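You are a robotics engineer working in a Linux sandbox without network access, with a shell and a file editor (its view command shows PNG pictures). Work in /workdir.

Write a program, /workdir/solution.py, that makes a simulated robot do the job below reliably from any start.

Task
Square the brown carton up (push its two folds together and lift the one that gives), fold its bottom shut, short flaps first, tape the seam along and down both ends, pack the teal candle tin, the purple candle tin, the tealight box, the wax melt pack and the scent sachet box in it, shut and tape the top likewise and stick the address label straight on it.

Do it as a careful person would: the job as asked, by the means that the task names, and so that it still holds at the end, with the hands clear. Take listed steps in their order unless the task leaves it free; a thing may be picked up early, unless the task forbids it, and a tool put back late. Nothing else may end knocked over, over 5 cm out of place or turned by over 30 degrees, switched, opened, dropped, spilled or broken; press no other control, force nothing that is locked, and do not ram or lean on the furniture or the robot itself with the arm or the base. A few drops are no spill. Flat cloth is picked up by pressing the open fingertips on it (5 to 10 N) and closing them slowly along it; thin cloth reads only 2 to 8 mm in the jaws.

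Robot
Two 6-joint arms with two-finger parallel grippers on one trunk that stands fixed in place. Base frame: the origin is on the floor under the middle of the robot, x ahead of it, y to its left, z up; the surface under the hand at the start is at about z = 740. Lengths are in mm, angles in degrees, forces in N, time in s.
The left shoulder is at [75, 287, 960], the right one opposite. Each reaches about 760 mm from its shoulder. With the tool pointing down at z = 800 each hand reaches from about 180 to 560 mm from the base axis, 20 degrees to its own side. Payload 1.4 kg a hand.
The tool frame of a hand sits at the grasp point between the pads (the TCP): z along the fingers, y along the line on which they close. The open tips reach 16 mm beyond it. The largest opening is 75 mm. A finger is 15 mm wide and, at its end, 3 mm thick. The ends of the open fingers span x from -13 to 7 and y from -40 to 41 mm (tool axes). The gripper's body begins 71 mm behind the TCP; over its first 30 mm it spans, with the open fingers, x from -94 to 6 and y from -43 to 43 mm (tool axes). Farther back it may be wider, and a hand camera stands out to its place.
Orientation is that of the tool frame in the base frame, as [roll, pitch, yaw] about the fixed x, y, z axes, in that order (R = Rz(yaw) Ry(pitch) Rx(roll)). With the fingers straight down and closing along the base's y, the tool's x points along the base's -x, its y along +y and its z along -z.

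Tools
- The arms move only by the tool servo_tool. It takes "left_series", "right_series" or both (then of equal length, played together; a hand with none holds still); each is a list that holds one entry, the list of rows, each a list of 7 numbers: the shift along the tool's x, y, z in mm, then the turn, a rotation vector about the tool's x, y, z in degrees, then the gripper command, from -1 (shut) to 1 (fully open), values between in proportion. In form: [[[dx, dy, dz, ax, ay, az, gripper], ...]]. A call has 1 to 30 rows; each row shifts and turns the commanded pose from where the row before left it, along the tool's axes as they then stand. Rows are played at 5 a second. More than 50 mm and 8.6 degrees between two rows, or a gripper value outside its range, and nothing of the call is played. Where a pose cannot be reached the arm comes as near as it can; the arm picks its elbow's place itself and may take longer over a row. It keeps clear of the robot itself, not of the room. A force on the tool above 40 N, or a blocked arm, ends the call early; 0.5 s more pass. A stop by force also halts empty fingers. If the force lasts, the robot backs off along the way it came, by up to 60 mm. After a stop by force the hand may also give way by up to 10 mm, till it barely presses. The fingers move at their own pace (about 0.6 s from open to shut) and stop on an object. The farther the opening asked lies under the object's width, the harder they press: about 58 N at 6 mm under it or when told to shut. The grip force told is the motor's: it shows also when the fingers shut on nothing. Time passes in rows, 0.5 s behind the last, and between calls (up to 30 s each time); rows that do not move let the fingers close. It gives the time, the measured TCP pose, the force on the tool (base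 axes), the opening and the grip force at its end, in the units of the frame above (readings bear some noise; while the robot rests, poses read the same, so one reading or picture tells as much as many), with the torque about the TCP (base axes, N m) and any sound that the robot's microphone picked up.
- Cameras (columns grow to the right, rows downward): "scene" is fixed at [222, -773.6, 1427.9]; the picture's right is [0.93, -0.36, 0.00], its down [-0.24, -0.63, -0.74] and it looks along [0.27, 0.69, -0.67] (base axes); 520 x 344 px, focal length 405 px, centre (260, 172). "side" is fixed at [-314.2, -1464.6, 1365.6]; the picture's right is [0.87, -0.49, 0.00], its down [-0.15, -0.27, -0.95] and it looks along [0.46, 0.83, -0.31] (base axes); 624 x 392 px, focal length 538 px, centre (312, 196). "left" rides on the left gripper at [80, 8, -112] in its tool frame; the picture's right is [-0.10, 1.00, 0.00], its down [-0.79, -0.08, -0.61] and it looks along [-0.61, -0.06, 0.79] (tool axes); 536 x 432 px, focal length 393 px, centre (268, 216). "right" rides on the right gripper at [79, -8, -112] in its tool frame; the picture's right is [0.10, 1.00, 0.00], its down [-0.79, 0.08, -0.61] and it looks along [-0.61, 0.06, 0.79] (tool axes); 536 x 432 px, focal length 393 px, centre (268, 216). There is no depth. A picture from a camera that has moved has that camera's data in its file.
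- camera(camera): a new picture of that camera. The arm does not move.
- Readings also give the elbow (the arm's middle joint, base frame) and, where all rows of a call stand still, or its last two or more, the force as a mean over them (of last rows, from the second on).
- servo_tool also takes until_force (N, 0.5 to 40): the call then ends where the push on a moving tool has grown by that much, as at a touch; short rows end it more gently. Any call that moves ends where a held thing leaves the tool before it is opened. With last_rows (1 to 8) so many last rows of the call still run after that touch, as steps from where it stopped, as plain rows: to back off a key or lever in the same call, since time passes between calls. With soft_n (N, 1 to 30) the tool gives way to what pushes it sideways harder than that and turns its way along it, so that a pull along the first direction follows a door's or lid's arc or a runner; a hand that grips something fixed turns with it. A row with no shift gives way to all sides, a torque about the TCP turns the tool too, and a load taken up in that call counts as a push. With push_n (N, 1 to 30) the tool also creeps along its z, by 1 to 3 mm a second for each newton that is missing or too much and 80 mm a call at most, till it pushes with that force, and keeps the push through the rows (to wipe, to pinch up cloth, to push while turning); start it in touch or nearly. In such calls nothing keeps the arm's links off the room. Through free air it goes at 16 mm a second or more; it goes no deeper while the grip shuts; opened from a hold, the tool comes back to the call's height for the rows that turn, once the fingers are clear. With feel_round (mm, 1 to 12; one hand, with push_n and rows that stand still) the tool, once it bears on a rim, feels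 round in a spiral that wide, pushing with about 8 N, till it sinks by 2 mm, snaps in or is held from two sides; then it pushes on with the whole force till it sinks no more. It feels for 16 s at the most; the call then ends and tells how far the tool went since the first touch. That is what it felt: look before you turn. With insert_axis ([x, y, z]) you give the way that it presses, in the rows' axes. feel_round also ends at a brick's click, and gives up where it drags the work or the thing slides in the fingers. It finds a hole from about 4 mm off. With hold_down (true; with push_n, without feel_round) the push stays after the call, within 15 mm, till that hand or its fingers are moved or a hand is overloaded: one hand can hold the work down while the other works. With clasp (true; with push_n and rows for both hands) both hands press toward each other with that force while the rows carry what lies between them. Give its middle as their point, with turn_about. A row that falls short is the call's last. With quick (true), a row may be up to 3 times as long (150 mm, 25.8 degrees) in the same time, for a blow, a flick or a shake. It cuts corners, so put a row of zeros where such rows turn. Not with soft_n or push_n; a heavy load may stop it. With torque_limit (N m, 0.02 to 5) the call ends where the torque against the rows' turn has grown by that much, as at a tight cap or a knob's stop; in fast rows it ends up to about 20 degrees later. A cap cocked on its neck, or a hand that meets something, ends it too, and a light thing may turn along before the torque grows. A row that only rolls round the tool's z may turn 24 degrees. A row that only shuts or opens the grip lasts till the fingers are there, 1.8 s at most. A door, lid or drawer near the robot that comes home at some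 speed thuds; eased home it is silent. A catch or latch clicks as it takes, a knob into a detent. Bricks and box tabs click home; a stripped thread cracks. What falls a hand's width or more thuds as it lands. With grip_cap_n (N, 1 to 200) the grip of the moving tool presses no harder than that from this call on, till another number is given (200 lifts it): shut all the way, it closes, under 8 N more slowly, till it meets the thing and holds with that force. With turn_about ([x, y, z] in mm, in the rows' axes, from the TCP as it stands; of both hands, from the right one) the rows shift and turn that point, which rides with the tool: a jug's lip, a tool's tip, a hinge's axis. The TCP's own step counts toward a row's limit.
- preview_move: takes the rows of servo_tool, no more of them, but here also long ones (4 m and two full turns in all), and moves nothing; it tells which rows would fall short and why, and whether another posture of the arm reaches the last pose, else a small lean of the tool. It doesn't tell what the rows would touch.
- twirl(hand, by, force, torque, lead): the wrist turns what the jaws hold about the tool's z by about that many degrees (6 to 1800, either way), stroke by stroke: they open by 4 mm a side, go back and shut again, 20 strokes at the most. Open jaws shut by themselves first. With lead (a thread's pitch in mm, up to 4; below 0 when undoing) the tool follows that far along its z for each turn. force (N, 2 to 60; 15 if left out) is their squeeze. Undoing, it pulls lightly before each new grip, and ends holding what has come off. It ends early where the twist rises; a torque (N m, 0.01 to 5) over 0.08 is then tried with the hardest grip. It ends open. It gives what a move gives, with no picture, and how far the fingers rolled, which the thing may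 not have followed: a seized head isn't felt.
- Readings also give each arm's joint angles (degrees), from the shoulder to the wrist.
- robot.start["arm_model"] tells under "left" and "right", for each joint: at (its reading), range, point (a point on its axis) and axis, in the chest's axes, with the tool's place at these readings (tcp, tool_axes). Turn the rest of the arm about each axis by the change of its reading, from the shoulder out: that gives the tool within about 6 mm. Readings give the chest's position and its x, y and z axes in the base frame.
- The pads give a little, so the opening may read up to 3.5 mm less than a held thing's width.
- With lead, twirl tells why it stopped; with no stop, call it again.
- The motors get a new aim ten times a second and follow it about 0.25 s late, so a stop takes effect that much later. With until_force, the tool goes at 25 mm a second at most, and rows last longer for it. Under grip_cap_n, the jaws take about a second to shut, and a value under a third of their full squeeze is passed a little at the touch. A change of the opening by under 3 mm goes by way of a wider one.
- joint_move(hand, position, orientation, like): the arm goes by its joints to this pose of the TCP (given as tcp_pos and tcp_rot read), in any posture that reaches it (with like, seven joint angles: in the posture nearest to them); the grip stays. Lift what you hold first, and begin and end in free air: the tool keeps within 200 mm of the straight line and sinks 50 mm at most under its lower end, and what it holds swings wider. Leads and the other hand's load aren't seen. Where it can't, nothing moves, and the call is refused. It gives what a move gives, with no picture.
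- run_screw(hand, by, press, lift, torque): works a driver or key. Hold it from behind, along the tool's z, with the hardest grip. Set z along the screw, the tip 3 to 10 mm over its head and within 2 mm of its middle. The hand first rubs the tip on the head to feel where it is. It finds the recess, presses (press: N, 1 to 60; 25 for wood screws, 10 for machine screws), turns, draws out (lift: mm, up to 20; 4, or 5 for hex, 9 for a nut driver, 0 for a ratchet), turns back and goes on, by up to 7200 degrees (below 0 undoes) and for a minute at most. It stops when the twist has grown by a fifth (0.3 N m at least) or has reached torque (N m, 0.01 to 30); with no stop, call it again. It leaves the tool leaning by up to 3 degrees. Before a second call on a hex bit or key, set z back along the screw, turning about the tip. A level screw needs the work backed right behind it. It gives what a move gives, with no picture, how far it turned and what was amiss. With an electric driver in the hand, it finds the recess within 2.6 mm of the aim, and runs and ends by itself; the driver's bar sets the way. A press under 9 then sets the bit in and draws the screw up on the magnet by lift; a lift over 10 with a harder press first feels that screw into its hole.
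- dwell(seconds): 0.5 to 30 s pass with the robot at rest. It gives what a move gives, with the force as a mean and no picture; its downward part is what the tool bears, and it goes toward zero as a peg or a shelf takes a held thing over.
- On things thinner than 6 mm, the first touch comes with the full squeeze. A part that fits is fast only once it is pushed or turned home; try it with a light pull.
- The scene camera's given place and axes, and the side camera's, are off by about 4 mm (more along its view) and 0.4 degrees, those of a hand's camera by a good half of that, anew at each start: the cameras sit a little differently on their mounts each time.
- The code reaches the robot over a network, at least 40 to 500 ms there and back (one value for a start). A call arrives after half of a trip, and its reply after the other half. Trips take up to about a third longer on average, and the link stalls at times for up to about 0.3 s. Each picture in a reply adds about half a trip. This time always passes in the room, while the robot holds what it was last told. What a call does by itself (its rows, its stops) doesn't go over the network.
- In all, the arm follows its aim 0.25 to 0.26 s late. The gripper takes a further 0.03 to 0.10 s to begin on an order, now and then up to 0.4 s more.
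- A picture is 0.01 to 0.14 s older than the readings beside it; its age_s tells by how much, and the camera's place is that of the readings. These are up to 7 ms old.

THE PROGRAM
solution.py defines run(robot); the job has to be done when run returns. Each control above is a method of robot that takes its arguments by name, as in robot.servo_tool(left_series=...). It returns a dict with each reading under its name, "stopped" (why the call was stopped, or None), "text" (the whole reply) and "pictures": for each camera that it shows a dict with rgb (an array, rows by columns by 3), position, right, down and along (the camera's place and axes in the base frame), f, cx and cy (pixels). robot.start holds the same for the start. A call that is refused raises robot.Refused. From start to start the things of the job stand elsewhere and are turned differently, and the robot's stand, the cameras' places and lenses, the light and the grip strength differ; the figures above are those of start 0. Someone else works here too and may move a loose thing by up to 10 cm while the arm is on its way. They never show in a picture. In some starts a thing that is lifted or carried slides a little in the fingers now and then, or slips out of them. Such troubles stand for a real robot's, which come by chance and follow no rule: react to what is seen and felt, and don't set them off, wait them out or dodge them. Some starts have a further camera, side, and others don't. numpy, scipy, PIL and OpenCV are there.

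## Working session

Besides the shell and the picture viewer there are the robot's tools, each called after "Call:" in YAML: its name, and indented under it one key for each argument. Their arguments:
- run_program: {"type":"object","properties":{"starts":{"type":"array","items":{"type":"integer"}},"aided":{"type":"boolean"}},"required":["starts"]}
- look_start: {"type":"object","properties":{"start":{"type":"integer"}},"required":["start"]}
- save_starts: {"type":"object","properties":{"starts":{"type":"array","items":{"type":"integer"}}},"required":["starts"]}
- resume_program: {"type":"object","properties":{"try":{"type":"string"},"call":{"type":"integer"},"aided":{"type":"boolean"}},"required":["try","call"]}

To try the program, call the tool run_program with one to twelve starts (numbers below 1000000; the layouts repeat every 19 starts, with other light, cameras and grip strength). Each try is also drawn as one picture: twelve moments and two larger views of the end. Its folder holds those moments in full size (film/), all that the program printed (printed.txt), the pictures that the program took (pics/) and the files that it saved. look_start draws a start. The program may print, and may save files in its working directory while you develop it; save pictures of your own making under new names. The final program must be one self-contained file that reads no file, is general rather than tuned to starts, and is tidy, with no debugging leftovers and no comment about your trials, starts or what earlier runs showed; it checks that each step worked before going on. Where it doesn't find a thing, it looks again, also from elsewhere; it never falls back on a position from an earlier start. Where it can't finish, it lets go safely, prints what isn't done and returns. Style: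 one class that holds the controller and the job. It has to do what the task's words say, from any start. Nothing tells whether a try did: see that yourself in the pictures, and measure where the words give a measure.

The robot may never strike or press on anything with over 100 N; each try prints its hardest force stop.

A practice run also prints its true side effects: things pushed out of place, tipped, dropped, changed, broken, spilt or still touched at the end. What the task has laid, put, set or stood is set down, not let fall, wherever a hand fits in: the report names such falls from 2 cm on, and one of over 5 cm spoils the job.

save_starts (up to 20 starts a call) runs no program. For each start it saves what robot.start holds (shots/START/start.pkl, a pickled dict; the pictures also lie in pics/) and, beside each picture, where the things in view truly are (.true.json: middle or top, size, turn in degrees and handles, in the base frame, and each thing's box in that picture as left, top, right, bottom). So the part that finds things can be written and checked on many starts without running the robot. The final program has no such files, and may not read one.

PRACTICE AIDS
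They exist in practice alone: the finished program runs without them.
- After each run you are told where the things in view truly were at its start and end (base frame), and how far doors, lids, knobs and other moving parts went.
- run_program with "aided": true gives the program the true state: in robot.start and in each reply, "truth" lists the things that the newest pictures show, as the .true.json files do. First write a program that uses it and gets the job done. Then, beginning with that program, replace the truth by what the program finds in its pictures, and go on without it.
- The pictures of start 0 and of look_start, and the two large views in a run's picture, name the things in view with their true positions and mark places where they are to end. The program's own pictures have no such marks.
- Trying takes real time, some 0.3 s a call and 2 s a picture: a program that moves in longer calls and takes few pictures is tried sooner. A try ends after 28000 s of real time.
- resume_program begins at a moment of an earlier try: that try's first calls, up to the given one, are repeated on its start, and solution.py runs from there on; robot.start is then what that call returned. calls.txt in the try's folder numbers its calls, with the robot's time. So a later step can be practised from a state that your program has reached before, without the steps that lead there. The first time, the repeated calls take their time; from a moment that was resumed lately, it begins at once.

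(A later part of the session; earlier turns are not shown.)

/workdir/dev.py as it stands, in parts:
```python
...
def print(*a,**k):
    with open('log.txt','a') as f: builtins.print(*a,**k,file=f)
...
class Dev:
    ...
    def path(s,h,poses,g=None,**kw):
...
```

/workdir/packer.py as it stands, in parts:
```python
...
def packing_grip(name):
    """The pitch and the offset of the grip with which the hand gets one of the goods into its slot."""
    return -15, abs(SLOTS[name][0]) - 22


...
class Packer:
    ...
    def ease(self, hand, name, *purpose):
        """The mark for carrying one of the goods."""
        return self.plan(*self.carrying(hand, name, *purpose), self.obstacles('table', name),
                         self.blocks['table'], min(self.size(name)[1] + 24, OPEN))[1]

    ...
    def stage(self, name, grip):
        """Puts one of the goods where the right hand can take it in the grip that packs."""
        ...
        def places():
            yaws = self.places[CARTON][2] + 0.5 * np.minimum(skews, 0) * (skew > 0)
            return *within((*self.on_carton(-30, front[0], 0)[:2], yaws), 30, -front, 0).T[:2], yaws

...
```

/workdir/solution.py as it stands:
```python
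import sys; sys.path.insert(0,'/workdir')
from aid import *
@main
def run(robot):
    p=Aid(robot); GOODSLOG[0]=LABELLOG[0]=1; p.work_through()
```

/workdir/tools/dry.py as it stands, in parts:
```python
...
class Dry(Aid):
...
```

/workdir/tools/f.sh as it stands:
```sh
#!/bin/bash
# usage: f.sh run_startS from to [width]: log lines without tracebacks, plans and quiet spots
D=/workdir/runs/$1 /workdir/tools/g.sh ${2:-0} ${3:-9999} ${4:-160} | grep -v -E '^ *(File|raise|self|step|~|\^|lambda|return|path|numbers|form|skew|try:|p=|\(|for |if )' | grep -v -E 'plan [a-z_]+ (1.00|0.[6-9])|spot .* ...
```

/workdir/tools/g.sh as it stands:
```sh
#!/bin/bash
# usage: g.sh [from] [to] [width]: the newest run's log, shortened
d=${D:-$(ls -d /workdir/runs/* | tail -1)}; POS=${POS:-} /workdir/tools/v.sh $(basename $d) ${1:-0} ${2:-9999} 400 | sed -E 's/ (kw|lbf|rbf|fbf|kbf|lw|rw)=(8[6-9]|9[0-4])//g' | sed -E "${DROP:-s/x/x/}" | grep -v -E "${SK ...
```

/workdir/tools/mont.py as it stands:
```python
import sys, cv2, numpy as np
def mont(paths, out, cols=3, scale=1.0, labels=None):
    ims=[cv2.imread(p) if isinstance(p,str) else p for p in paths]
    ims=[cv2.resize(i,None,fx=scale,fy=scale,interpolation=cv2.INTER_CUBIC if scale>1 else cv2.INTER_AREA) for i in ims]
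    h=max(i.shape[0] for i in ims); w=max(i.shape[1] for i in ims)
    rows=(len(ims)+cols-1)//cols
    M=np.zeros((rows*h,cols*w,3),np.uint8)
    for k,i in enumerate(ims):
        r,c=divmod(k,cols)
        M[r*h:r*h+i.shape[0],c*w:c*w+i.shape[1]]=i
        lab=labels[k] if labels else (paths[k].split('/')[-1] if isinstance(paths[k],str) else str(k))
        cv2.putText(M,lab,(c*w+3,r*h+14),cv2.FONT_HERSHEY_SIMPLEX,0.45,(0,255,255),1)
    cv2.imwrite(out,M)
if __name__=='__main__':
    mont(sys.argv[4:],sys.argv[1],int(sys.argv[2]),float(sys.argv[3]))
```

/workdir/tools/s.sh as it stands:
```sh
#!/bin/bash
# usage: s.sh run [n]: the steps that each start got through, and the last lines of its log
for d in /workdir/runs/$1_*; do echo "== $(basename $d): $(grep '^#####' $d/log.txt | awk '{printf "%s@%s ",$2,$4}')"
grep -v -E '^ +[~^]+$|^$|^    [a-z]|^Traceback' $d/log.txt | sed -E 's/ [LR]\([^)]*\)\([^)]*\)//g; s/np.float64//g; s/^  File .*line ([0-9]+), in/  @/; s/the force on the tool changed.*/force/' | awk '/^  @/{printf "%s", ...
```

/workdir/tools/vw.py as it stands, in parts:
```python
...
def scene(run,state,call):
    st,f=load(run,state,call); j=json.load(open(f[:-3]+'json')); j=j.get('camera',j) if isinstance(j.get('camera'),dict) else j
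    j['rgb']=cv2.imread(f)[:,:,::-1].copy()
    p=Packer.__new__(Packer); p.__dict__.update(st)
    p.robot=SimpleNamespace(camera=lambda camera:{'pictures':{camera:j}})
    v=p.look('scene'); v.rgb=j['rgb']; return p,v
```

Call:
run_program:
  starts: [3,10]
  aided: true

```text
start 3: the program ran to its end; ended at 349 s after 165 calls; force stops 0; side effects: none; picture: runs/101_start3/film.png
truly, at the start (base frame, mm): brown carton middle [335.0, -197.0, 742.0], turned -103.0 degrees; candle tin middle [203.0, 81.0, 759.0], turned -15.0 degrees; brown carton inside top [292.0, -186.0, 818.0], turned -103.0 degrees; candle tin middle [323.0, 153.0, 759.0], turned 108.0 degrees; tealight box middle [321.0, 30.0, 758.0], turned 119.0 degrees; wax melt pack middle [260.0, 268.0, 752.0], turned -99.0 degrees; scent sachet box middle [470.0, 159.0, 751.0], turned -96.0 degrees; address label middle [408.0, 43.0, 815.0], turned -88.0 degrees; brown carton left bottom flap middle [260.0, -148.0, 748.0], turned to 0.0 degrees (shut 90.0, open 0.0); brown carton left wall middle [342.0, -167.0, 748.0], turned to 2.0 degrees (shut 90.0, open 0.0); brown carton front bottom flap middle [249.0, -176.0, 742.0], turned to 0.0 degrees (shut 90.0, open 0.0); brown carton left top flap middle [425.0, -187.0, 748.0], turned to 0.0 degrees (shut 90.0, open 0.0); brown carton front top flap middle [422.0, -217.0, 742.0], turned to 0.0 degrees (shut 90.0, open 0.0); brown carton back bottom flap middle [214.0, -322.0, 751.0], turned to 0.0 degrees (shut 90.0, open 0.0); brown carton back wall middle [301.0, -342.0, 751.0], turned to 178.0 degrees (shut 90.0, open 0.0); label feeder middle [441.0, 44.0, 777.0], turned -88.0 degrees
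truly, at the end (base frame, mm): brown carton middle [409.0, -199.0, 742.0], turned -80.0 degrees; candle tin middle [203.0, 81.0, 759.0], turned -15.0 degrees; brown carton inside top [365.0, -207.0, 818.0], turned -80.0 degrees; candle tin middle [324.0, 156.0, 759.0], turned 110.0 degrees; tealight box middle [316.0, 89.0, 758.0], turned 83.0 degrees; wax melt pack middle [260.0, 268.0, 752.0], turned -99.0 degrees; address label middle [413.0, 100.0, 815.0], turned -116.0 degrees; red tape gun middle [378.0, -592.0, 769.0], turned 14.0 degrees; brown carton right bottom flap middle [349.0, -349.0, 811.0], turned to -0.9 degrees (shut 90.0, open 0.0); brown carton back bottom flap middle [332.0, -274.0, 882.0], turned to 1.0 degrees (shut 90.0, open 0.0)
truly, parts that move: brown carton left bottom flap turns from 90 (shut) to 0 (open) degrees: 0 at the start, -3 to 0 on the way, -0.9 at the end; brown carton left wall turns from 90 (shut) to 0 (open) degrees: 2 at the start, 2 to 135 on the way, 66 at the end; brown carton front bottom flap turns from 90 (shut) to 0 (open) degrees: 0 at the start, 0 to 4.5 on the way, 1 at the end; brown carton left top flap turns from 90 (shut) to 0 (open) degrees: 0 at the start, 0 to 0 on the way, 0 at the end; brown carton front top flap turns from 90 (shut) to 0 (open) degrees: 0 at the start, 0 to 0.1 on the way, 0.1 at the end; brown carton back bottom flap turns from 90 (shut) to 0 (open) degrees: 0 at the start, 0 to 10.2 on the way, 1 at the end; brown carton back wall turns from 90 (shut) to 0 (open) degrees: 178 at the start, 45 to 178 on the way, 114 at the end; brown carton right bottom flap turns from 90 (shut) to 0 (open) degrees: -0 at the start, -5.4 to 0.2 on the way, -0.9 at the end
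EXC

start 10: the program ran to its end; ended at 768 s after 373 calls; force stops 0; side effects: none; picture: runs/101_start10/film.png
truly, at the start (base frame, mm): brown carton middle [483.0, -95.0, 742.0], turned -92.0 degrees; candle tin middle [380.0, 279.0, 759.0], turned 80.0 degrees; brown carton inside top [439.0, -93.0, 818.0], turned -92.0 degrees; candle tin middle [554.0, 394.0, 759.0], turned 2.0 degrees; tealight box middle [473.0, 101.0, 758.0], turned 103.0 degrees; wax melt pack middle [558.0, 201.0, 752.0], turned 87.0 degrees; scent sachet box middle [385.0, 169.0, 751.0], turned -153.0 degrees; address label middle [655.0, 173.0, 815.0], turned -121.0 degrees; brown carton left bottom flap middle [400.0, -62.0, 748.0], turned to 0.0 degrees (shut 90.0, open 0.0); brown carton front bottom flap middle [395.0, -92.0, 742.0], turned to 0.0 degrees (shut 90.0, open 0.0); brown carton back bottom flap middle [388.0, -241.0, 751.0], turned to 0.0 degrees (shut 90.0, open 0.0); brown carton left wall middle [484.0, -65.0, 748.0], turned to 2.0 degrees (shut 90.0, open 0.0); brown carton right bottom flap middle [391.0, -272.0, 744.0], turned to -0.0 degrees (shut 90.0, open 0.0); brown carton back wall middle [477.0, -245.0, 751.0], turned to 178.0 degrees (shut 90.0, open 0.0); brown carton left top flap middle [569.0, -69.0, 748.0], turned to 0.0 degrees (shut 90.0, open 0.0); brown carton right wall middle [476.0, -275.0, 744.0], turned to 2.0 degrees (shut 90.0, open 0.0)
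truly, at the end (base frame, mm): brown carton middle [492.0, -97.0, 792.0], turned -57.0 degrees; candle tin middle [380.0, 279.0, 759.0], turned 80.0 degrees; brown carton inside top [428.0, -139.0, 748.0], turned -57.0 degrees; candle tin middle [554.0, 394.0, 759.0], turned 2.0 degrees; tealight box middle [492.0, 90.0, 758.0], turned 154.0 degrees; wax melt pack middle [558.0, 201.0, 752.0], turned 87.0 degrees; scent sachet box middle [385.0, 169.0, 751.0], turned -153.0 degrees; address label middle [655.0, 173.0, 815.0], turned -121.0 degrees; label feeder middle [683.0, 156.0, 777.0], turned -121.0 degrees; brown carton left wall middle [371.0, -53.0, 792.0], turned to 87.4 degrees (shut 90.0, open 0.0); brown carton left top flap middle [371.0, -53.0, 877.0], turned to 1.2 degrees (shut 90.0, open 0.0); brown carton left bottom flap middle [393.0, -83.0, 751.0], turned to 97.4 degrees (shut 90.0, open 0.0); brown carton front top flap middle [492.0, -96.0, 881.0], turned to -0.1 degrees (shut 90.0, open 0.0); brown carton front bottom flap middle [460.0, -118.0, 742.0], turned to 90.3 degrees (shut 90.0, open 0.0)
truly, parts that move: brown carton left bottom flap turns from 90 (shut) to 0 (open) degrees: 0 at the start, 0 to 161.1 on the way, 97.4 at the end; brown carton front bottom flap turns from 90 (shut) to 0 (open) degrees: 0 at the start, -5.4 to 90.5 on the way, 90.3 at the end; brown carton back bottom flap turns from 90 (shut) to 0 (open) degrees: 0 at the start, -14.1 to 90.6 on the way, 90.3 at the end; brown carton left wall turns from 90 (shut) to 0 (open) degrees: 2 at the start, 2 to 135 on the way, 87.4 at the end; brown carton right bottom flap turns from 90 (shut) to 0 (open) degrees: -0 at the start, -0 to 157.3 on the way, 96.9 at the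 end; brown carton back wall turns from 90 (shut) to 0 (open) degrees: 178 at the start, 45 to 178 on the way, 92.6 at the end; brown carton left top flap turns from 90 (shut) to 0 (open) degrees: 0 at the start, 0 to 1.3 on the way, 1.2 at the end; brown carton right wall turns from 90 (shut) to 0 (open) degrees: 2 at the start, 2 to 135 on the way, 87.4 at the end
EXC
```

```bash
cd /workdir; tools/s.sh 101 6; grep -h '^#####' runs/101_*/log.txt
```

```text
== 101_start10: survey@33 square@124 upend@141 shut@200 tape@324 upright@362 
371 spot teal candle tin (382 312 -91) moved (3 9 -39) 0.73 0.62 err (2 33 0)
371 plan carrying 0.53 [52.  0. 63. 20.] 0.2s
373 spot teal candle tin (382 303 -51) moved (0 -9 41) 0.75 0.33 err (2 24 0)
  @ stage  @ f  @ carry    _, grasp, _, down = self.take(hand, name, goal)
  @ take                            lambda: self.blocks['table'], min(width + 24, OPEN), [hand])
  @ approachpacker.Failed: the teal candle tin does not stay in its place
== 101_start3: survey@33 square@127 
149 spot carton (389 -211 -60) moved (-4 3 1) 0.91 0.93 err (2 1 1)
151 pinched 0.0 C(426 -198 742)y-73t0 kw=115 lw=65 rw=65
159 inspect (253, 153, 90) [ 407.  -208.7  -77.     2.9] [0.3 0.3 0.3 0.4] C(409 -199 742)y-80t0
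162 inspect (253, 153, 90) [ 407.7 -204.7  -80.5    0.8] [0.1 0.2 0.2 0.3] C(409 -199 742)y-80t0
165 inspect (253, 153, 90) [ 412.5 -210.2  -80.5   -0. ] [0.3 0.3 0.3 0.4] C(409 -199 742)y-80t0
  @ run  @ run  @ work_through  @ upend  @ inspectpacker.Failed: the carton does not have the form that it should have
##### survey call 33 t 80.7 wall ser:19/262/68s cam:14/0/13s cpu 11s
##### square call 124 t 224.5 wall ser:81/295/125s cam:7/0/6s serF:2/6/5s dwe:1/10/3s cpu 3s
##### upend call 141 t 269.8 wall ser:14/155/43s cam:3/0/2s cpu 1s
##### shut call 200 t 401.7 wall ser:53/238/105s cam:3/0/2s dwe:3/155/35s cpu 5s
##### tape call 324 t 648.3 wall ser:108/731/263s cam:14/0/10s serF:2/2/3s cpu 2s
##### upright call 362 t 749.5 wall ser:30/362/76s cam:8/0/5s cpu 1s
##### survey call 33 t 79.8 wall ser:19/274/67s cam:14/0/11s cpu 11s
##### square call 127 t 233.2 wall ser:84/358/141s cam:7/0/4s serF:2/6/5s dwe:1/10/3s cpu 7s
```

```bash
cd /workdir; POS='s/x/x/' tools/f.sh 101_start10 0 400 150 | grep -v " roll " | tail -52; POS='s/x/x/' tools/f.sh 101_start3 127 152 170 | head -20; python3 - <<'EOF'
import sys,glob,cv2; sys.path.insert(0,'tools')
from mont import mont
f=sorted(glob.glob('runs/101_start10/v3[6-9]*_[lr]*.jpg'))[:4]+sorted(glob.glob('runs/101_start3/v14*.jpg'))[-1:]+sorted(glob.glob('runs/101_start3/s159*.jpg')+glob.glob('runs/101_start3/s15*scene.jpg'))[:1]; print(f)
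mont([cv2.imread(k) for k in f],'view/a.png',3,0.8)
EOF
```

```text
123 squared L(360 87 828)(1 -0 -1) R(419 -295 923)(1 0 -1) C(394 -145 742)y-81t0 kw=96 lw=84 rw=84
##### square call 124 t 224.5 wall ser:81/295/125s cam:7/0/6s serF:2/6/5s dwe:1/10/3s cpu 3s
127 spot carton (402 -153 -82) moved (3 1 -1) 0.79 0.80 err (7 -0 -1)
129 pinched 2.6 L(315 -161 909)(0 -0 1) C(393 -144 743)y-81t2 kbf=-14 kw=97 lw=83 rw=83
133 up L(461 -113 971)(1 -1 -0) C(321 -194 876)y-56t90 kw=96 lw=84 rw=84
134 down L(461 -115 962)(1 -0 2) C(321 -193 868)y-56t90 kw=98 lw=82 rw=82
141 inspect (153, 177, 0) [ 395.2 -160.6 -55.9 7.6] [0.9 0.9 0.9 0.9 0.3 0.4] C(320 -192 866)y-56t90
##### upend call 141 t 269.8 wall ser:14/155/43s cam:3/0/2s cpu 1s
141 plan folding 0.40 [ 5. -56. 30. 0. 23. 32. 11. 25. 31.] 4.5s
163 held [[6.0, 6.5, 9.2, 12.9, 2.7, 6.7, 5.1, 8.0], [6.7, 6.7, 5.6, 6.7, 2.0, 3.8, 4.5, 13.2]] L(345 -101 875)(5 -5 7) R(440 -240 868)(-6 3 16) C(330
165 let go L(311 -49 1014)(1 -2 0) R(466 -283 1011)(-4 1 -2) C(330 -214 866)y-51t90 lbf=105 rbf=105
168 spot carton (396 -172 -47) moved (3 -9 10) 0.94 0.82 err (4 -4 4)
180 held [[4.9, 5.9, 5.3, 4.2, 4.3, 5.3, 4.7, 5.9]] L(413 -163 921)(-1 1 5) R(340 -235 933)(-1 -2 1) C(329 -216 866)y-47t90 lbf=104 rbf=104
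182 let go L(481 -99 1016)(-4 2 1) R(321 -254 1017)(-1 -0 -1) C(329 -216 866)y-47t90 kbf=53 lbf=104 rbf=104
198 held [[3.3, 7.3, 6.8, 6.3, 6.7, 9.2, 9.3, 7.5]] L(448 -101 906)(2 3 1) R(368 -170 922)(-2 -2 5) C(338 -218 866)y-44t90 fbf=83 kbf=53 ktf=4 lbf=100
200 let go L(466 -85 1016)(-4 2 -1) R(296 -233 1016)(0 0 -1) C(334 -219 866)y-45t90 fbf=48 kbf=53 lbf=99 rbf=99
##### shut call 200 t 401.7 wall ser:53/238/105s cam:3/0/2s dwe:3/155/35s cpu 5s
203 spot tape gun (563 -514 -0) moved (-6 1 1) 1.00 0.47 err (-4 -5 -0)
208 gun 21.8 R(525 -531 756)(-1 0 1) C(334 -219 866)y-45t90 fbf=48 rbf=99
229 met (0.3 -1.2) L(322 -96 833)(-4 3 1) R(471 -248 838)(5 -3 -1) C(340 -223 866)y-44t90 kbf=53 lbf=99 rbf=99
230 shoved -0.0 L(342 -70 842)(-3 4 0) R(460 -248 841)(4 -3 -1) C(335 -203 867)y-53t90 kbf=53 lbf=99 rbf=99
231 released L(317 -34 897)(-0 -1 -1) R(485 -286 899)(-2 1 -1) C(334 -202 866)y-53t90 fbf=48 kbf=53 lbf=99 rbf=99
242 seam 7.5 0.9 0.104 0.004 L(366 -117 917)(1 -2 14) C(333 -202 867)y-53t90 lbf=98 rbf=97
242 down L(366 -117 917)(1 -2 14) C(333 -202 867)y-53t90 lbf=98 rbf=97
248 gun 22.2 L(367 -117 917)(1 -2 14) R(375 -637 754)(-0 1 1) C(333 -202 867)y-53t90 lbf=98 rbf=97
253 roller -18.5 32.4 L(367 -117 917)(1 -1 14) R(527 -296 1113)(1 0 -4) C(333 -202 867)y-54t90 G(532 -311 1076)t89 lbf=98 rbf=97
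257 roller 0.5 36.0 L(367 -117 917)(2 -1 14) R(512 -308 1114)(-2 0 -6) C(333 -202 867)y-54t90 G(517 -321 1078)t90 lbf=98 rbf=97
 sound 297 snap
 sound 304 snap
306 taped L(444 -109 959)(-4 3 -2) R(359 -72 1001)(1 -2 -2) C(259 -63 866)y-59t90 G(381 -112 985)t89 lbf=98 rbf=97
317 spot carton (335 -28 -62) moved (-74 133 -8) 1.00 0.68 err ?
324 tape contrast [28 28 27 28 27 27 28 28 28 28 28 29 29] [24 24 24 25 25 26 26] [0 0 0 0 0 0 0] R(389 -240 998)(1 -0 0) C(259 -63 866)y-59t90 lbf=98
##### tape call 324 t 648.3 wall ser:108/731/263s cam:14/0/10s serF:2/2/3s cpu 2s
336 met (-2.5 -1.8) L(277 62 836)(-3 4 1) R(383 -124 837)(2 -4 0) C(262 -68 866)y-59t90 lbf=98 rbf=97
337 shoved 0.1 L(343 -71 843)(-3 3 0) R(460 -249 842)(-1 -2 0) C(339 -199 877)y-55t92 lbf=98 rbf=97
338 released L(318 -32 897)(1 0 -2) R(485 -285 901)(-5 2 -1) C(337 -200 866)y-55t90 lbf=98 rbf=97
350 met (1.1 1.4) L(297 -109 827)(-2 3 1) R(421 -284 831)(3 -4 -0) C(341 -208 866)y-52t90 lbf=98 rbf=97
351 shoved 0.2 L(346 -69 876)(-2 2 1) R(468 -244 874)(-0 -2 -0) C(437 -134 876)y-57t128 lbf=98 rbf=97
352 released L(319 -31 932)(1 -1 -2) R(490 -282 933)(-4 2 -1) C(492 -97 792)y-57t90 ktf=6 lbf=97 rbf=97
358 inspect (153, 179, 90) [ 437.4 -143.8 -56.3 -2.8] [0.5 0.7 0.3 0.7 0.9 0.9 0.9 0.9] C(492 -97 792)y-57t90
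362 tape contrast [12 8 7 4 3 2 1 2 2 0 0 1 0] C(492 -97 792)y-57t90
##### upright call 362 t 749.5 wall ser:30/362/76s cam:8/0/5s cpu 1s
362 plan carrying -4.87 [-15. 10. -90.] 0.0s
 why right slack -99@0 q[ 55. nan nan nan 81. 146.]; gap nan@0
365 spot teal candle tin (381 305 6) moved (-7 27 -1) 0.84 0.62 err (1 26 0)
367 spot teal candle tin (380 308 -21) moved (-1 2 -27) 0.77 0.52 err (-0 29 0)
369 spot teal candle tin (379 303 -52) moved (-1 -5 -31) 0.72 0.42 err (-1 24 0)
371 spot teal candle tin (382 312 -91) moved (3 9 -39) 0.73 0.62 err (2 33 0)
371 plan carrying 0.53 [52. 0. 63. 20.] 0.2s
373 spot teal candle tin (382 303 -51) moved (0 -9 41) 0.75 0.33 err (2 24 0)
 _, grasp, _, down = self.take(hand, name, goal)
packer.Failed: the teal candle tin does not stay in its place
127 spot carton (300 -241 -95) moved (-0 -9 3) 0.98 0.80 err (-1 0 -1)
##### square call 127 t 233.2 wall ser:84/358/141s cam:7/0/4s serF:2/6/5s dwe:1/10/3s cpu 7s
141 met (0.0 0.6) L(305 -131 752)(-2 5 2) R(293 -346 755)(1 -3 -1) C(301 -237 742)y-94t0
142 shoved 5.0 L(337 -119 758)(-4 5 1) R(445 -309 760)(0 -3 1) C(392 -213 747)y-62t2
143 released L(317 -81 815)(1 -2 -1) R(464 -346 817)(-1 1 -0) C(393 -214 742)y-61t0
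151 pinched 0.0 L(314 -262 900)(-0 2 1) C(426 -198 742)y-73t0 kw=115 lw=65 rw=65
['runs/101_start10/v365_right.jpg', 'runs/101_start10/v367_right.jpg', 'runs/101_start10/v369_right.jpg', 'runs/101_start10/v371_right.jpg', 'runs/101_start3/v149_scene.jpg', 'runs/101_start3/s156_scene.jpg']
```

View /workdir/view/a.png

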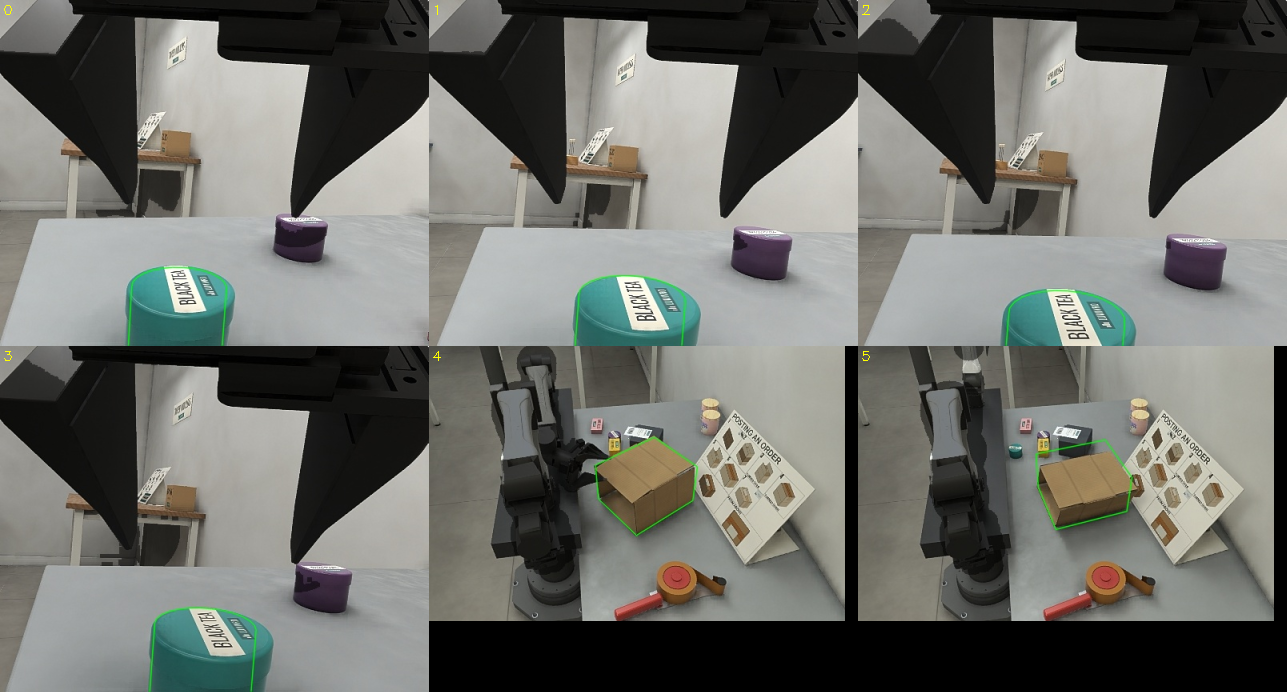

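```bash
cd /workdir; grep -E " roll |sound|taped" runs/101_start10/log.txt | sed -E 's/ [LR]\([^)]*\)\([^)]*\)//g; s/ lbf.*//; s/ +/ /g' | cut -c1-130; ls -la --time-style=full-iso runs/099_*/solution.py runs/099_*/survey.state | awk '{print $7,$9}'
```

```text
260 roll [125. -68. 0. -1.] [111. -5. -69.] [ 2.5 0.9 -4.1] C(333 -202 867)y-54t90 G(503 -302 984)t89 fbf=90 kbf=90 kw=93
261 roll [120. -68. 0. -2.5] [108. -2. -68.] [ 2.3 0.1 -5.5] C(333 -202 867)y-54t90 G(503 -300 986)t89 fbf=90 kbf=90 kw=93
262 roll [105.1 -68. 0. -5.5] [103. 2. -65.] [ 7.8 0.3 -2.4] C(333 -201 868)y-53t90 G(500 -293 990)t90 fbf=90 kbf=90 kw=93
263 roll [105.1 -44. 0. -5.5] [102. 1. -44.] [ 6.1 0.4 -5.7] C(333 -200 868)y-53t90 G(499 -293 1011)t90 fbf=90 kbf=90 kw=93
264 roll [105.1 -21. 0. -5.5] [101. 0. -21.] [ 7. -1. -6.] rip C(332 -200 868)y-53t90 G(498 -292 1034)t90 fbf=90 kbf=90 kw=93
265 roll [108.1 -21. 0. -2.3] [105. -1. -20.] [ 2.7 -0.4 -2.6] C(332 -200 868)y-53t90 G(498 -294 1035)t89 fbf=90 kbf=90 kw=93
266 roll [108.1 -10. 0. -2.3] [105. -1. -10.] [ 1.5 -0.7 -6.4] C(332 -200 868)y-53t90 G(498 -295 1044)t89 fbf=90 kbf=90 kw=93
267 roll [108.1 -6. 0. -2.3] [104. -1. -6.] [ 1.1 -0.5 -5.8] C(332 -200 868)y-53t90 G(498 -295 1048)t89 fbf=90 kbf=90 kw=93
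268 roll [108.1 -2. 0. -2.3] [104. 0. -1.] [ 1.1 -0.4 -5.8] C(332 -200 868)y-53t90 G(499 -294 1054)t90 fbf=90 kbf=90 kw=93
269 roll [108.1 2. 0. -2.3] [105. 1. 2.] [ 0.6 -0.5 -5.3] C(332 -200 868)y-53t90 G(499 -294 1057)t90 fbf=90 kbf=90 kw=93
270 roll [108.1 6. 0. -2.3] [105. 0. 6.] [ 1.4 0.7 -6.4] C(332 -200 868)y-53t90 G(498 -294 1060)t90 fbf=90 kbf=90 kw=93
271 roll [108.1 10. 0. -2.3] [104. 0. 9.] [ 1.4 1.4 -5.1] C(333 -200 868)y-53t90 G(498 -293 1064)t90 fbf=90 kbf=90 kw=93
272 roll [108.1 14. 0. -2.3] [100. 0. 14.] [ 1.8 0.1 -5.6] C(333 -201 867)y-53t90 G(497 -291 1068)t90 fbf=90 kbf=90 kw=93
273 roll [108.1 18. 0. -2.3] [90. -1. 19.] [ 0.3 0.9 -5.2] C(333 -201 867)y-53t90 G(492 -286 1071)t90 fbf=90 kbf=90 kw=93
274 roll [89.6 19.4 3. 0. 6. ] [79. -5. 16.] [1.2 0.3 3.8] rip C(334 -202 866)y-53t90 G(478 -270 1073)t89 fbf=90 kbf=90 kw=93
275 roll [45. 16.1 12. 0. 6.5] [48. 1. 17.] [1.3 0.7 4.3] rip, rip C(334 -202 866)y-53t90 G(446 -223 1079)t89 fbf=90 kbf=90 kw=93
279 roll [25. 16.6 23.5 0. 6.5] [28. 0. 16.] [1. 1.4 3.1] rip C(334 -202 866)y-53t90 G(417 -185 1080)t89 fbf=90 kbf=90 kw=93
280 roll [ 0. 15.6 35. 0. 6.5] [ 1. -2. 13.] [ 2.1 -0. 2.1] rip C(334 -202 866)y-53t90 G(384 -142 1073)t88 fbf=90 kbf=90 kw=93
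281 roll [-22.5 13.2 46.5 0. 6.5] [-21. -0. 10.] [ 0.2 -0.8 3.4] rip C(334 -202 866)y-53t90 G(358 -100 1061)t88 fbf=90 kbf=90 kw=9
282 roll [-45. 10.1 58. 0. 6.5] [-44. 4. 7.] [ 1.2 -0.2 1.9] rip C(334 -202 866)y-53t90 G(333 -61 1044)t89 fbf=90 kbf=90 kw=93
283 roll [-65. 6.6 63. 0. 6.5] [-65. 2. 5.] [ 2.4 -1.4 0.9] rip C(334 -202 866)y-53t90 G(313 -36 1034)t89 fbf=90 kbf=90 kw=93
284 roll [-85. 4.7 68. 0. 6.5] [-84. 2. 3.] [ 0.3 -0.7 2.3] rip C(334 -202 866)y-53t90 G(296 -14 1025)t89 fbf=90 kbf=90 kw=93
285 roll [-91. 3.1 68. 0. 6.5] [-90. 2. 3.] [ 1.6 -0.5 -0.1] C(334 -202 866)y-53t90 G(292 -9 1024)t89 fbf=90 kbf=90 kw=93
286 roll [-95. 3.1 68. 0. 6.5] [-94. 1. 3.] [ 1.7 -2.5 0.8] C(334 -202 866)y-53t90 G(289 -6 1023)t89 fbf=90 kbf=90 kw=93
287 roll [-99. 3.1 68. 0. 6.5] [-99. 2. 3.] [ 2.6 -2. 0.7] rip C(334 -202 866)y-53t90 G(286 -2 1024)t89 fbf=90 kbf=90 kw=93
288 roll [-103. 3.1 68. 0. 6.5] [-103. 2. 3.] [ 2. -0.2 1.2] C(334 -202 866)y-53t90 G(284 1 1024)t89 fbf=90 kbf=90 kw=93
289 roll [-107. 3.1 68. 0. 6.5] [-108. 2. 3.] [ 2.5 -1.1 0.3] C(334 -202 866)y-53t90 G(281 5 1024)t89 fbf=90 kbf=90 kw=93
290 roll [-111. 3.1 68. 0. 6.5] [-112. 1. 3.] [ 2.6 -1.2 1.6] C(334 -202 866)y-53t90 G(278 7 1024)t89 fbf=90 kbf=90 kw=93
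291 roll [-115. 3.1 68. 0. 6.5] [-116. 1. 2.] [ 2.5 -0.2 0.1] rip C(334 -202 866)y-53t90 G(275 10 1024)t89 fbf=90 kbf=90 kw=93
292 roll [-119. 3.1 68. 0. 6.5] [-119. 1. 3.] [ 1.8 -0.6 -0.1] C(334 -202 866)y-53t90 G(273 13 1024)t89 fbf=90 kbf=90 kw=93
293 roll [-123. 3.1 68. 0. 6.5] [-125. 1. 3.] [1. 0.7 0.7] C(334 -202 866)y-53t90 G(270 18 1023)t89 fbf=90 kbf=90 kw=93
294 roll [-127. 3.1 68. 0. 6.5] [-129. -0. 2.] [ 2.9 -1.8 1. ] C(334 -202 866)y-53t90 G(267 21 1023)t89 fbf=90 kbf=90 kw=93
295 roll [-131. 3.1 68. 0. 6.5] [-141. 4. -6.] [ 1. -0.6 -2.8] C(334 -202 866)y-53t90 G(262 29 1019)t90 fbf=90 kbf=90 kw=93
296 roll [-140.6 -6. 68. 5.5] [-116. -22. 14.] [ 0.2 0.7 -3.7] C(334 -202 866)y-53t90 G(258 14 1023)t88 fbf=90 kbf=90 kw=93
 sound 297 snap
297 roll [-115.7 -31.3 68. 6.3] [-79. -27. 2.] [ 0.5 -0.8 -0.9] snap C(334 -203 866)y-53t90 G(275 -10 1003)t87 fbf=90 kbf=90 kw=93
298 roll [-79.2 -56.6 68. 7.1] [-31. -36. -0.] [-0.5 -0.5 2.4] C(334 -203 866)y-53t90 G(298 -44 987)t85 fbf=90 kbf=90 kw=93
299 roll [-30.8 -81.9 68. 7.9] [ 25. -41. -6.] [-1.7 -0.3 8. ] C(334 -203 866)y-53t90 G(328 -84 971)t83 fbf=90 kbf=90 kw=93
300 roll [ 25.5 -81.9 56. 8.7] [79. -9. -0.] [-0.4 1.2 1.5] rip C(334 -203 866)y-53t90 G(388 -137 1016)t91 fbf=90 kbf=90 kw=93
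301 roll [ 25.5 -81.9 50. 8.7] [ 97. -25. -12.] [ 6.3 0.1 -2.7] C(334 -203 866)y-53t90 G(396 -167 1011)t88 fbf=90 kbf=90 kw=93
302 roll [ 25.5 -81.9 44. 8.7] [101. -16. -15.] [ 0.6 -1.2 -0.4] C(335 -202 866)y-53t90 G(406 -178 1020)t91 fbf=90 kbf=90 kw=93
303 roll [ 25.5 -81.9 38. 8.7] [109. -12. -23.] [1.3 1.6 0.9] C(335 -202 866)y-53t90 G(418 -195 1020)t91 fbf=90 kbf=90 kw=93
 sound 304 snap
304 roll [ 25.5 -81.9 32. 8.7] [113. -8. -29.] [ 2.8 0.7 -2.1] snap C(335 -202 866)y-53t90 G(430 -207 1020)t91 fbf=90 kbf=90 kw=93
306 taped C(259 -63 866)y-59t90 G(381 -112 985)t89 fbf=90 kbf=90 kw=93
18:16:04.564598200 runs/099_start2/solution.py
18:17:01.423372286 runs/099_start2/survey.state
18:16:08.193635518 runs/099_start3/solution.py
18:17:20.044574434 runs/099_start3/survey.state
18:16:03.626272092 runs/099_start7/solution.py
18:17:10.582625655 runs/099_start7/survey.state
18:16:05.577439860 runs/099_start9/solution.py
18:17:09.196511299 runs/099_start9/survey.state
```

```bash
cd /workdir; for d in runs/09[01]_* runs/08[57]_*; do a=$(grep -E " roll \[[0-9. ]+ -44\. " $d/log.txt | sed -E 's/^[^]]*\] *\[ *([-0-9]+).*/\1/' | tr '\n' ' '); b=$(grep -E " roll \[ *(45|-85)\. " $d/log.txt | sed -E 's/^[^]]*\] *\[[^]]* (-?[0-9]+)\. *\].*/\1/' | tr '\n' ' '); c=$(grep -E " roll \[-1[0-9.]+ +-[3-8][0-9.]+ +68" $d/log.txt | sed -E 's/^[^]]*\] *\[ *([-0-9]+).*/\1/' | tr '\n' ' '); echo "$d wall $a levels $b left $c"; done; ls -la --time-style=full-iso runs/091_*/survey.state runs/091_*/film.png | awk '{print substr($7,1,8),$9}'
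```

```text
runs/090_start4 wall  levels  left 
runs/091_start1 wall 116  levels 13 9  left -113 -111 -109 
runs/091_start2 wall  levels  left 
runs/091_start3 wall  levels  left 
runs/091_start5 wall 108  levels 15 9  left -123 -119 -116 
runs/091_start6 wall  levels  left 
runs/091_start8 wall 114  levels 14 9  left -109 -83 
runs/085_start4 wall 79  levels -80 -45  left -73 -77 -80 -83 -85 -87 -88 -90 
runs/087_start4 wall 109  levels 14 7  left -118 -111 -111 
00:00:00 runs/091_start1/film.png
17:21:49 runs/091_start1/survey.state
00:00:00 runs/091_start2/film.png
17:21:24 runs/091_start2/survey.state
00:00:00 runs/091_start3/film.png
17:22:01 runs/091_start3/survey.state
00:00:00 runs/091_start5/film.png
17:21:34 runs/091_start5/survey.state
00:00:00 runs/091_start6/film.png
17:21:32 runs/091_start6/survey.state
00:00:00 runs/091_start8/film.png
17:21:23 runs/091_start8/survey.state
```

```bash
cd /workdir; grep -h "plan stand_up" runs/09[19]_*/log.txt runs/101_*/log.txt; sed -n '/^143/,/^151/p' runs/101_start3/log.txt | cut -c1-200; grep -h "plan carrying" runs/101_start10/log.txt; python3 - <<'EOF'
import sys,glob,cv2; sys.path.insert(0,'tools')
a=cv2.imread('runs/101_start3/v149_scene.jpg')[90:250,120:340]; f=sorted(glob.glob('runs/101_start3/film/*'));print(f)
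cv2.imwrite('view/a.png',cv2.resize(a,None,fx=4,fy=4,interpolation=cv2.INTER_CUBIC))
EOF
```

```text
150 plan stand_up 1.00 [-15.  43.] 0.1s
151 plan stand_up 0.85 [-42.  49.] 0.5s
139 plan stand_up 0.95 [-7. 55.] 0.1s
160 plan stand_up 1.00 [-19.  46.] 0.1s
398 plan stand_up 1.00 [-11.  35.] 0.2s
411 plan stand_up 1.00 [-11.  36.] 0.2s
424 plan stand_up 1.00 [-10.  36.] 0.2s
437 plan stand_up 1.00 [-11.  37.] 0.2s
182 plan stand_up 1.00 [-15.  43.] 0.1s
180 plan stand_up 0.71 [19. 49.] 0.5s
431 plan stand_up 1.00 [-10.  35.] 0.2s
205 plan stand_up 1.00 [-16.  43.] 0.1s
157 plan stand_up 1.00 [-16.  45.] 0.2s
124 plan stand_up 1.00 [-16.  44.] 0.3s
146 plan stand_up 0.84 [-4. 55.] 0.6s
143 released L(317 -81 815)(1 -2 -1) R(464 -346 817)(-1 1 -0) C(393 -214 742)y-61t0 kw=91 lw=89 rw=89
146 spot carton (393 -214 -62) moved (3 1 -1) 0.97 1.00 err ?
146 plan stand_up 0.84 [-4. 55.] 0.6s
149 spot carton (389 -211 -60) moved (-4 3 1) 0.91 0.93 err (2 1 1)
151 pinched 0.0 L(314 -262 900)(-0 2 1) C(426 -198 742)y-73t0 kw=115 lw=65 rw=65
362 plan carrying -4.87 [-15.  10. -90.] 0.0s
371 plan carrying 0.53 [52.  0. 63. 20.] 0.2s
['runs/101_start3/film/00_0s.png', 'runs/101_start3/film/01_22s.png', 'runs/101_start3/film/02_46s.png', 'runs/101_start3/film/03_77s.png', 'runs/101_start3/film/04_108s.png', 'runs/101_start3/film/05_130s.png', 'runs/101_start3/film/06_160s.png', 'runs/101_start3/film/07_180s.png', 'runs/101_start3/film/08_223s.png', 'runs/101_start3/film/09_260s.png', 'runs/101_start3/film/10_296s.png', 'runs/101_start3/film/11_349s.png']
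```

View /workdir/view/a.png

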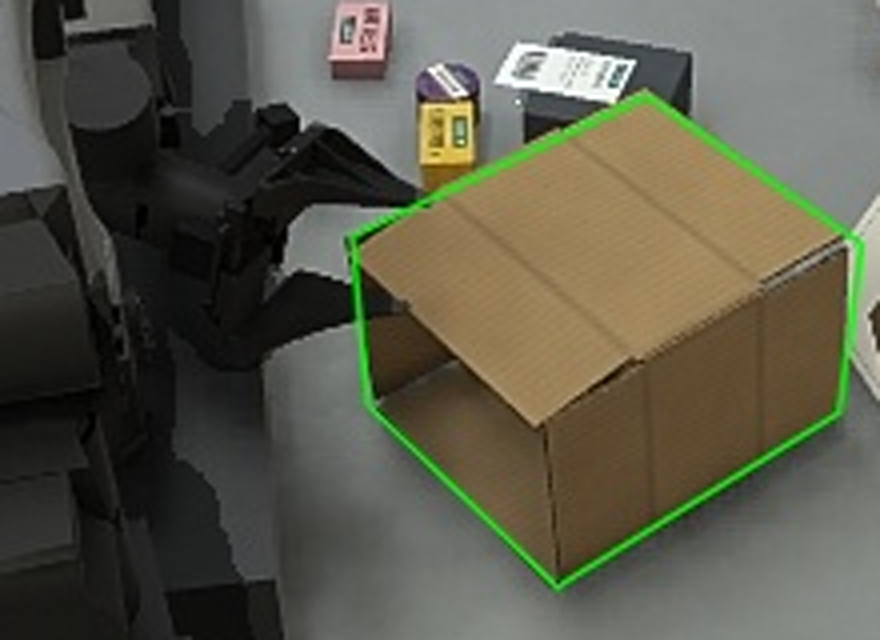

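```bash
cd /workdir; cat > /tmp/t.py <<'EOF'
import sys; sys.path.insert(0,'/workdir/tools')
from dry import *
p=Dry('101_start10/upright'); p.seen=[]
def carry(h,n,g): print('carry',h,n,g.round(),[round(p.ease(h,n,g),2) for h in HANDS]); raise Failed
p.carry=carry
print({k:v.round() for k,v in p.places.items()},p.front)
for n in GOODS:
  try: p.stage(n,packing_grip(n))
  except Failed: pass
EOF
python3 /tmp/t.py | cut -c1-330; cat tools/dry.py
```

```text
{'teal candle tin': array([388., 278.,   7.]), 'purple candle tin': array([567., 399.,   7.]), 'tealight box': array([500.,  87., -26.]), 'wax melt pack': array([564., 200., -94.]), 'scent sachet box': array([393., 169.,  28.]), 'carton': array([ 437., -144.,  -56.]), 'tape gun': array([ 396., -604.,   33.]), 'label': array([659
362 plan stage 1.00 [363.  50. 140.] 0.0s
carry right teal candle tin [363.  50. 140.] [np.float64(1.0), np.float64(1.0)]
362 plan stage 1.00 [363.  50. 140.] 0.0s
362 plan carrying -5.37 [60. -0. 54. 46.] 0.1s
    why right slack -99@0 q[54. nan nan nan 90.  0.]; gap nan@0
362 plan carrying -5.37 [60. -0. 54. 46.] 0.1s
    why right slack -99@0 q[54. nan nan nan 90. -0.]; gap nan@0
carry left purple candle tin [363.  50. 140.] [np.float64(1.0), np.float64(-5.37)]
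362 plan stage 1.00 [363.  50. 140.] 0.0s
362 plan carrying -4.73 [-36.   1.  64.  50.] 0.1s
    why right slack -99@0 q[  55.   nan   nan   nan  125. -100.]; gap nan@0
362 plan carrying -4.73 [-36.   1.  65.  53.] 0.1s
    why right slack -99@0 q[  55.   nan   nan   nan  125. -100.]; gap nan@0
carry left tealight box [363.  50. 140.] [np.float64(1.0), np.float64(-4.73)]
362 plan stage 1.00 [363.  50. 140.] 0.0s
362 plan carrying 0.34 [ 36. -13. -16. -33.] 0.2s
    why left slack 4@0 q[  2.  65.  40.  77.  54. -93.]; solid 5 label ball -34 moment 1; touched 40 table ball -42 moment 1; gap 413@2
362 plan carrying -4.85 [-45.  12.  -4.  49.] 0.1s
    why right slack -99@0 q[ 34.  nan  nan  nan  56. 138.]; gap nan@0
362 plan carrying 0.34 [ 36. -13.  -8. -52.] 0.2s
    why left slack 4@0 q[  2.  65.  40.  77.  54. -93.]; solid 5 label ball -34 moment 1; touched 40 table ball -42 moment 1; gap 413@2
362 plan carrying -4.84 [-45.  13.  -4.  48.] 0.1s
    why right slack -99@0 q[ 34.  nan  nan  nan  56. 138.]; gap nan@0
carry left wax melt pack [363.  50. 140.] [np.float64(0.34), np.float64(-4.84)]
362 plan stage 1.00 [363.  50. 140.] 0.0s
carry right scent sachet box [363.  50. 140.] [np.float64(1.0), np.float64(1.0)]
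"plans on a saved state with the kinematic stand-in"
import sys; sys.path.insert(0,'/workdir'); sys.path.insert(0,'/workdir/tools')
import aid,dev,builtins
from aid import *
from fake import Fake
aid.print=print=builtins.print
class Dry(Aid):
        st=pickle.load(open('/workdir/runs/'+path+'.state','rb'))
        r=Fake(17,dict(st['command'])); Packer.__init__(s,r); s.__dict__.update(st); s.state=r.start; s.state['stopped']=None; r.s['stopped']=None
    def look(s,c): return None
    def spot(s,n,v,*a): return True
    def log(s,*a): pass
    def cam(s,c): pass
    def feel(s,steps,count,give): return {h:s.tip(h)+(17 if np.abs(steps[h][2])<1 else 9)*steps[h]/np.linalg.norm(steps[h]) for h in steps}
```

```bash
cd /workdir; cat src/g_label.py; cat tools/build.sh
```

```text
    # The label

    def pinching(self, place, height, turned, tilt, spin):
        """The pose of a hand that has the near end of the label between a finger above and one below."""
        rot = tool(place[2] + turned, 90 - tilt) @ rz(np.where(spin > 0, 90, -90))
        return at_tip(within(place, -33, 0, height), rot)

    def label_place(self, along, side):
        """A place for the label on the carton, beside the seam."""
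        return *np.moveaxis(self.on_carton(along, np.where(side > 0, 35, -35), 0), -1, 0)[:2], self.places[CARTON][2]

    def take_label(self):
        """Pinches the label's free end and peels it off. Returns the place that it is meant for, and the grip."""
        def make(along, side, *grip):
            pos, rot = self.pinching(self.places[LABEL], LABEL_HEIGHT + vec(12, 0, 70), *grip)
            pos = pos - np.outer((50, 0, 45), rz(self.places[LABEL][2])[:, 0])
            end = self.pinching(self.label_place(along, side), self.top + vec(70, 9), *grip)
            return {'left': (np.concatenate([pos, end[0]], 1),
                             np.concatenate([np.repeat(rot, 3, 1), np.repeat(end[1], 2, 1)], 1))}

        if not self.spot(LABEL, [self.peek('left', within(self.places[LABEL], 0, 0, LABEL_HEIGHT), 300)]):
            self.seek(LABEL)
        numbers = self.approach(LABEL, make, [(-42, -30, 0), (-1, 0, 1), (-45, 0, 45), (10, 20, 35), (-1, 0, 1)],
                                lambda: self.obstacles(LABEL, CARTON),
                                lambda: self.blocks[LABEL] + self.blocks[CARTON], 30)
        before, grasp, lifted, *_ = spelled(make, numbers)['left']
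        self.settle('left', before)
        self.move('left', grasp, step=15)
        self.set_grip('left', 0, rest=2, grip_cap_n=200)
        self.move('left', lifted, step=8)
        return self.label_place(*numbers[:2]), numbers[2:]

    def aim_label(self, place, grip):
        """Holds the label over its place and looks how it hangs. Returns the pose that lays it straight, or None."""
        down = self.pinching(place, self.top + 9, *grip)
        self.settle_over('left', down, 65)
        self.holding.add('left')
        pinch = self.tip('left')

        def shape(numbers):
            x, y, yaw, droop = numbers
            return [prism(102, 62, 0, 1, (33, 0)) @ (rz(place[2] + yaw) @ ry(droop)).T + pinch + (x, y, 0)]

        views = [self.look('scene'), self.peek('right', within(place, 0, 0, self.top + 50), 300, (10, 20, 0))]
        numbers = fit(views, 'white', shape, vec(0, 0, 0, grip[1] + 10), (30, 12, 5))
        self.log('hangs', numbers.round(1), np.round(match(views, 'white', shape(numbers)), 2))
        for view in views: cv2.imwrite(f's{view.call:03d}_{view.name}.jpg', __import__('aid').draw(view, [shape(numbers)]))
        if match(views, 'white', shape(numbers))[0] < 0.5:
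            return None
        x, y, yaw = numbers[:3] * (np.abs(numbers[:3]) > (8, 8, 6))
        return at_tip(tip_of(down) - (x, y, 0), rz(-yaw) @ down[1])

    def lay_label(self, place, down):
        """Lays the label down. The right hand presses on its far end while the left one lets go."""
        def make(*stance):
            return {'right': at_tip(within(place, 28, 0, self.top + vec(60, 3)), tool(*stance))}

        self.settle('left', shifted(down, 60 * UP))
        self.move('left', down, step=8)
        numbers = self.approach(CARTON, make, [(-30, 30, 110), (-10, 15, 45), (-20, 0, 50)],
                                lambda: self.obstacles(CARTON), lambda: self.blocks[CARTON], 0)
        above, press = spelled(make, numbers)['right']
        self.move('right', press, pushing('right', press, -12 * UP), step=10)
        self.grip['left'] = 14
        self.shift('left', 7 * UP, rest=3)
        self.shift('left', -60 * rz(place[2])[:, 0], step=6)
        self.holding.clear()
        self.move('right', press, above, step=15)
        self.park('left')

    def find_label(self, place):
        """Finds the label on the carton, near a place."""
        parts = [prism(102, 62, self.top + CARD, self.top + CARD + 1)]
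        for stance in ((0, 15, 0), (50, 25, 0)):
            views = [self.peek('right', within(place, 0, 0, self.top), 330, stance)]
            found = fit(views, 'white', lambda place: placed(parts, place), vec(*place), (30, 12, 5))
            self.log('label', (found - place).round(1), np.round(match(views, 'white', placed(parts, found)), 2))
            if match(views, 'white', placed(parts, found))[0] > 0.6:
                return found
        raise Failed('the label is not on the carton')

    def smooth_label(self, place):
        """Dabs the whole label down with the right hand's open fingertips."""
        for width in (24, 70):
            self.grip['right'] = width
            for across in (-19, 0, 19):
                pose = at_tip(within(place, 0, across, self.top + 3), tool(place[2] + 90, 10))
                self.travel('right', shifted(pose, 20 * UP))
                self.move('right', pose, pushing('right', pose, -14 * UP), pose, shifted(pose, 20 * UP), step=10)
        self.log('smoothed')
        self.shift('right', 60 * UP)

    def stick_label(self):
        for _ in range(3):
            self.locate()
            place, grip = self.take_label()
            down = self.aim_label(place, grip)
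            if down:
                self.lay_label(place, down)
                self.smooth_label(self.find_label(place))
                if abs(self.find_label(place)[2] - place[2]) > 8:
                    raise Failed('the label is askew')
                return
            self.holding.clear()
        raise Failed('the label could not be taken')
#!/bin/bash
cd /workdir; cat src/[a-y]_*.py > packer.py
```

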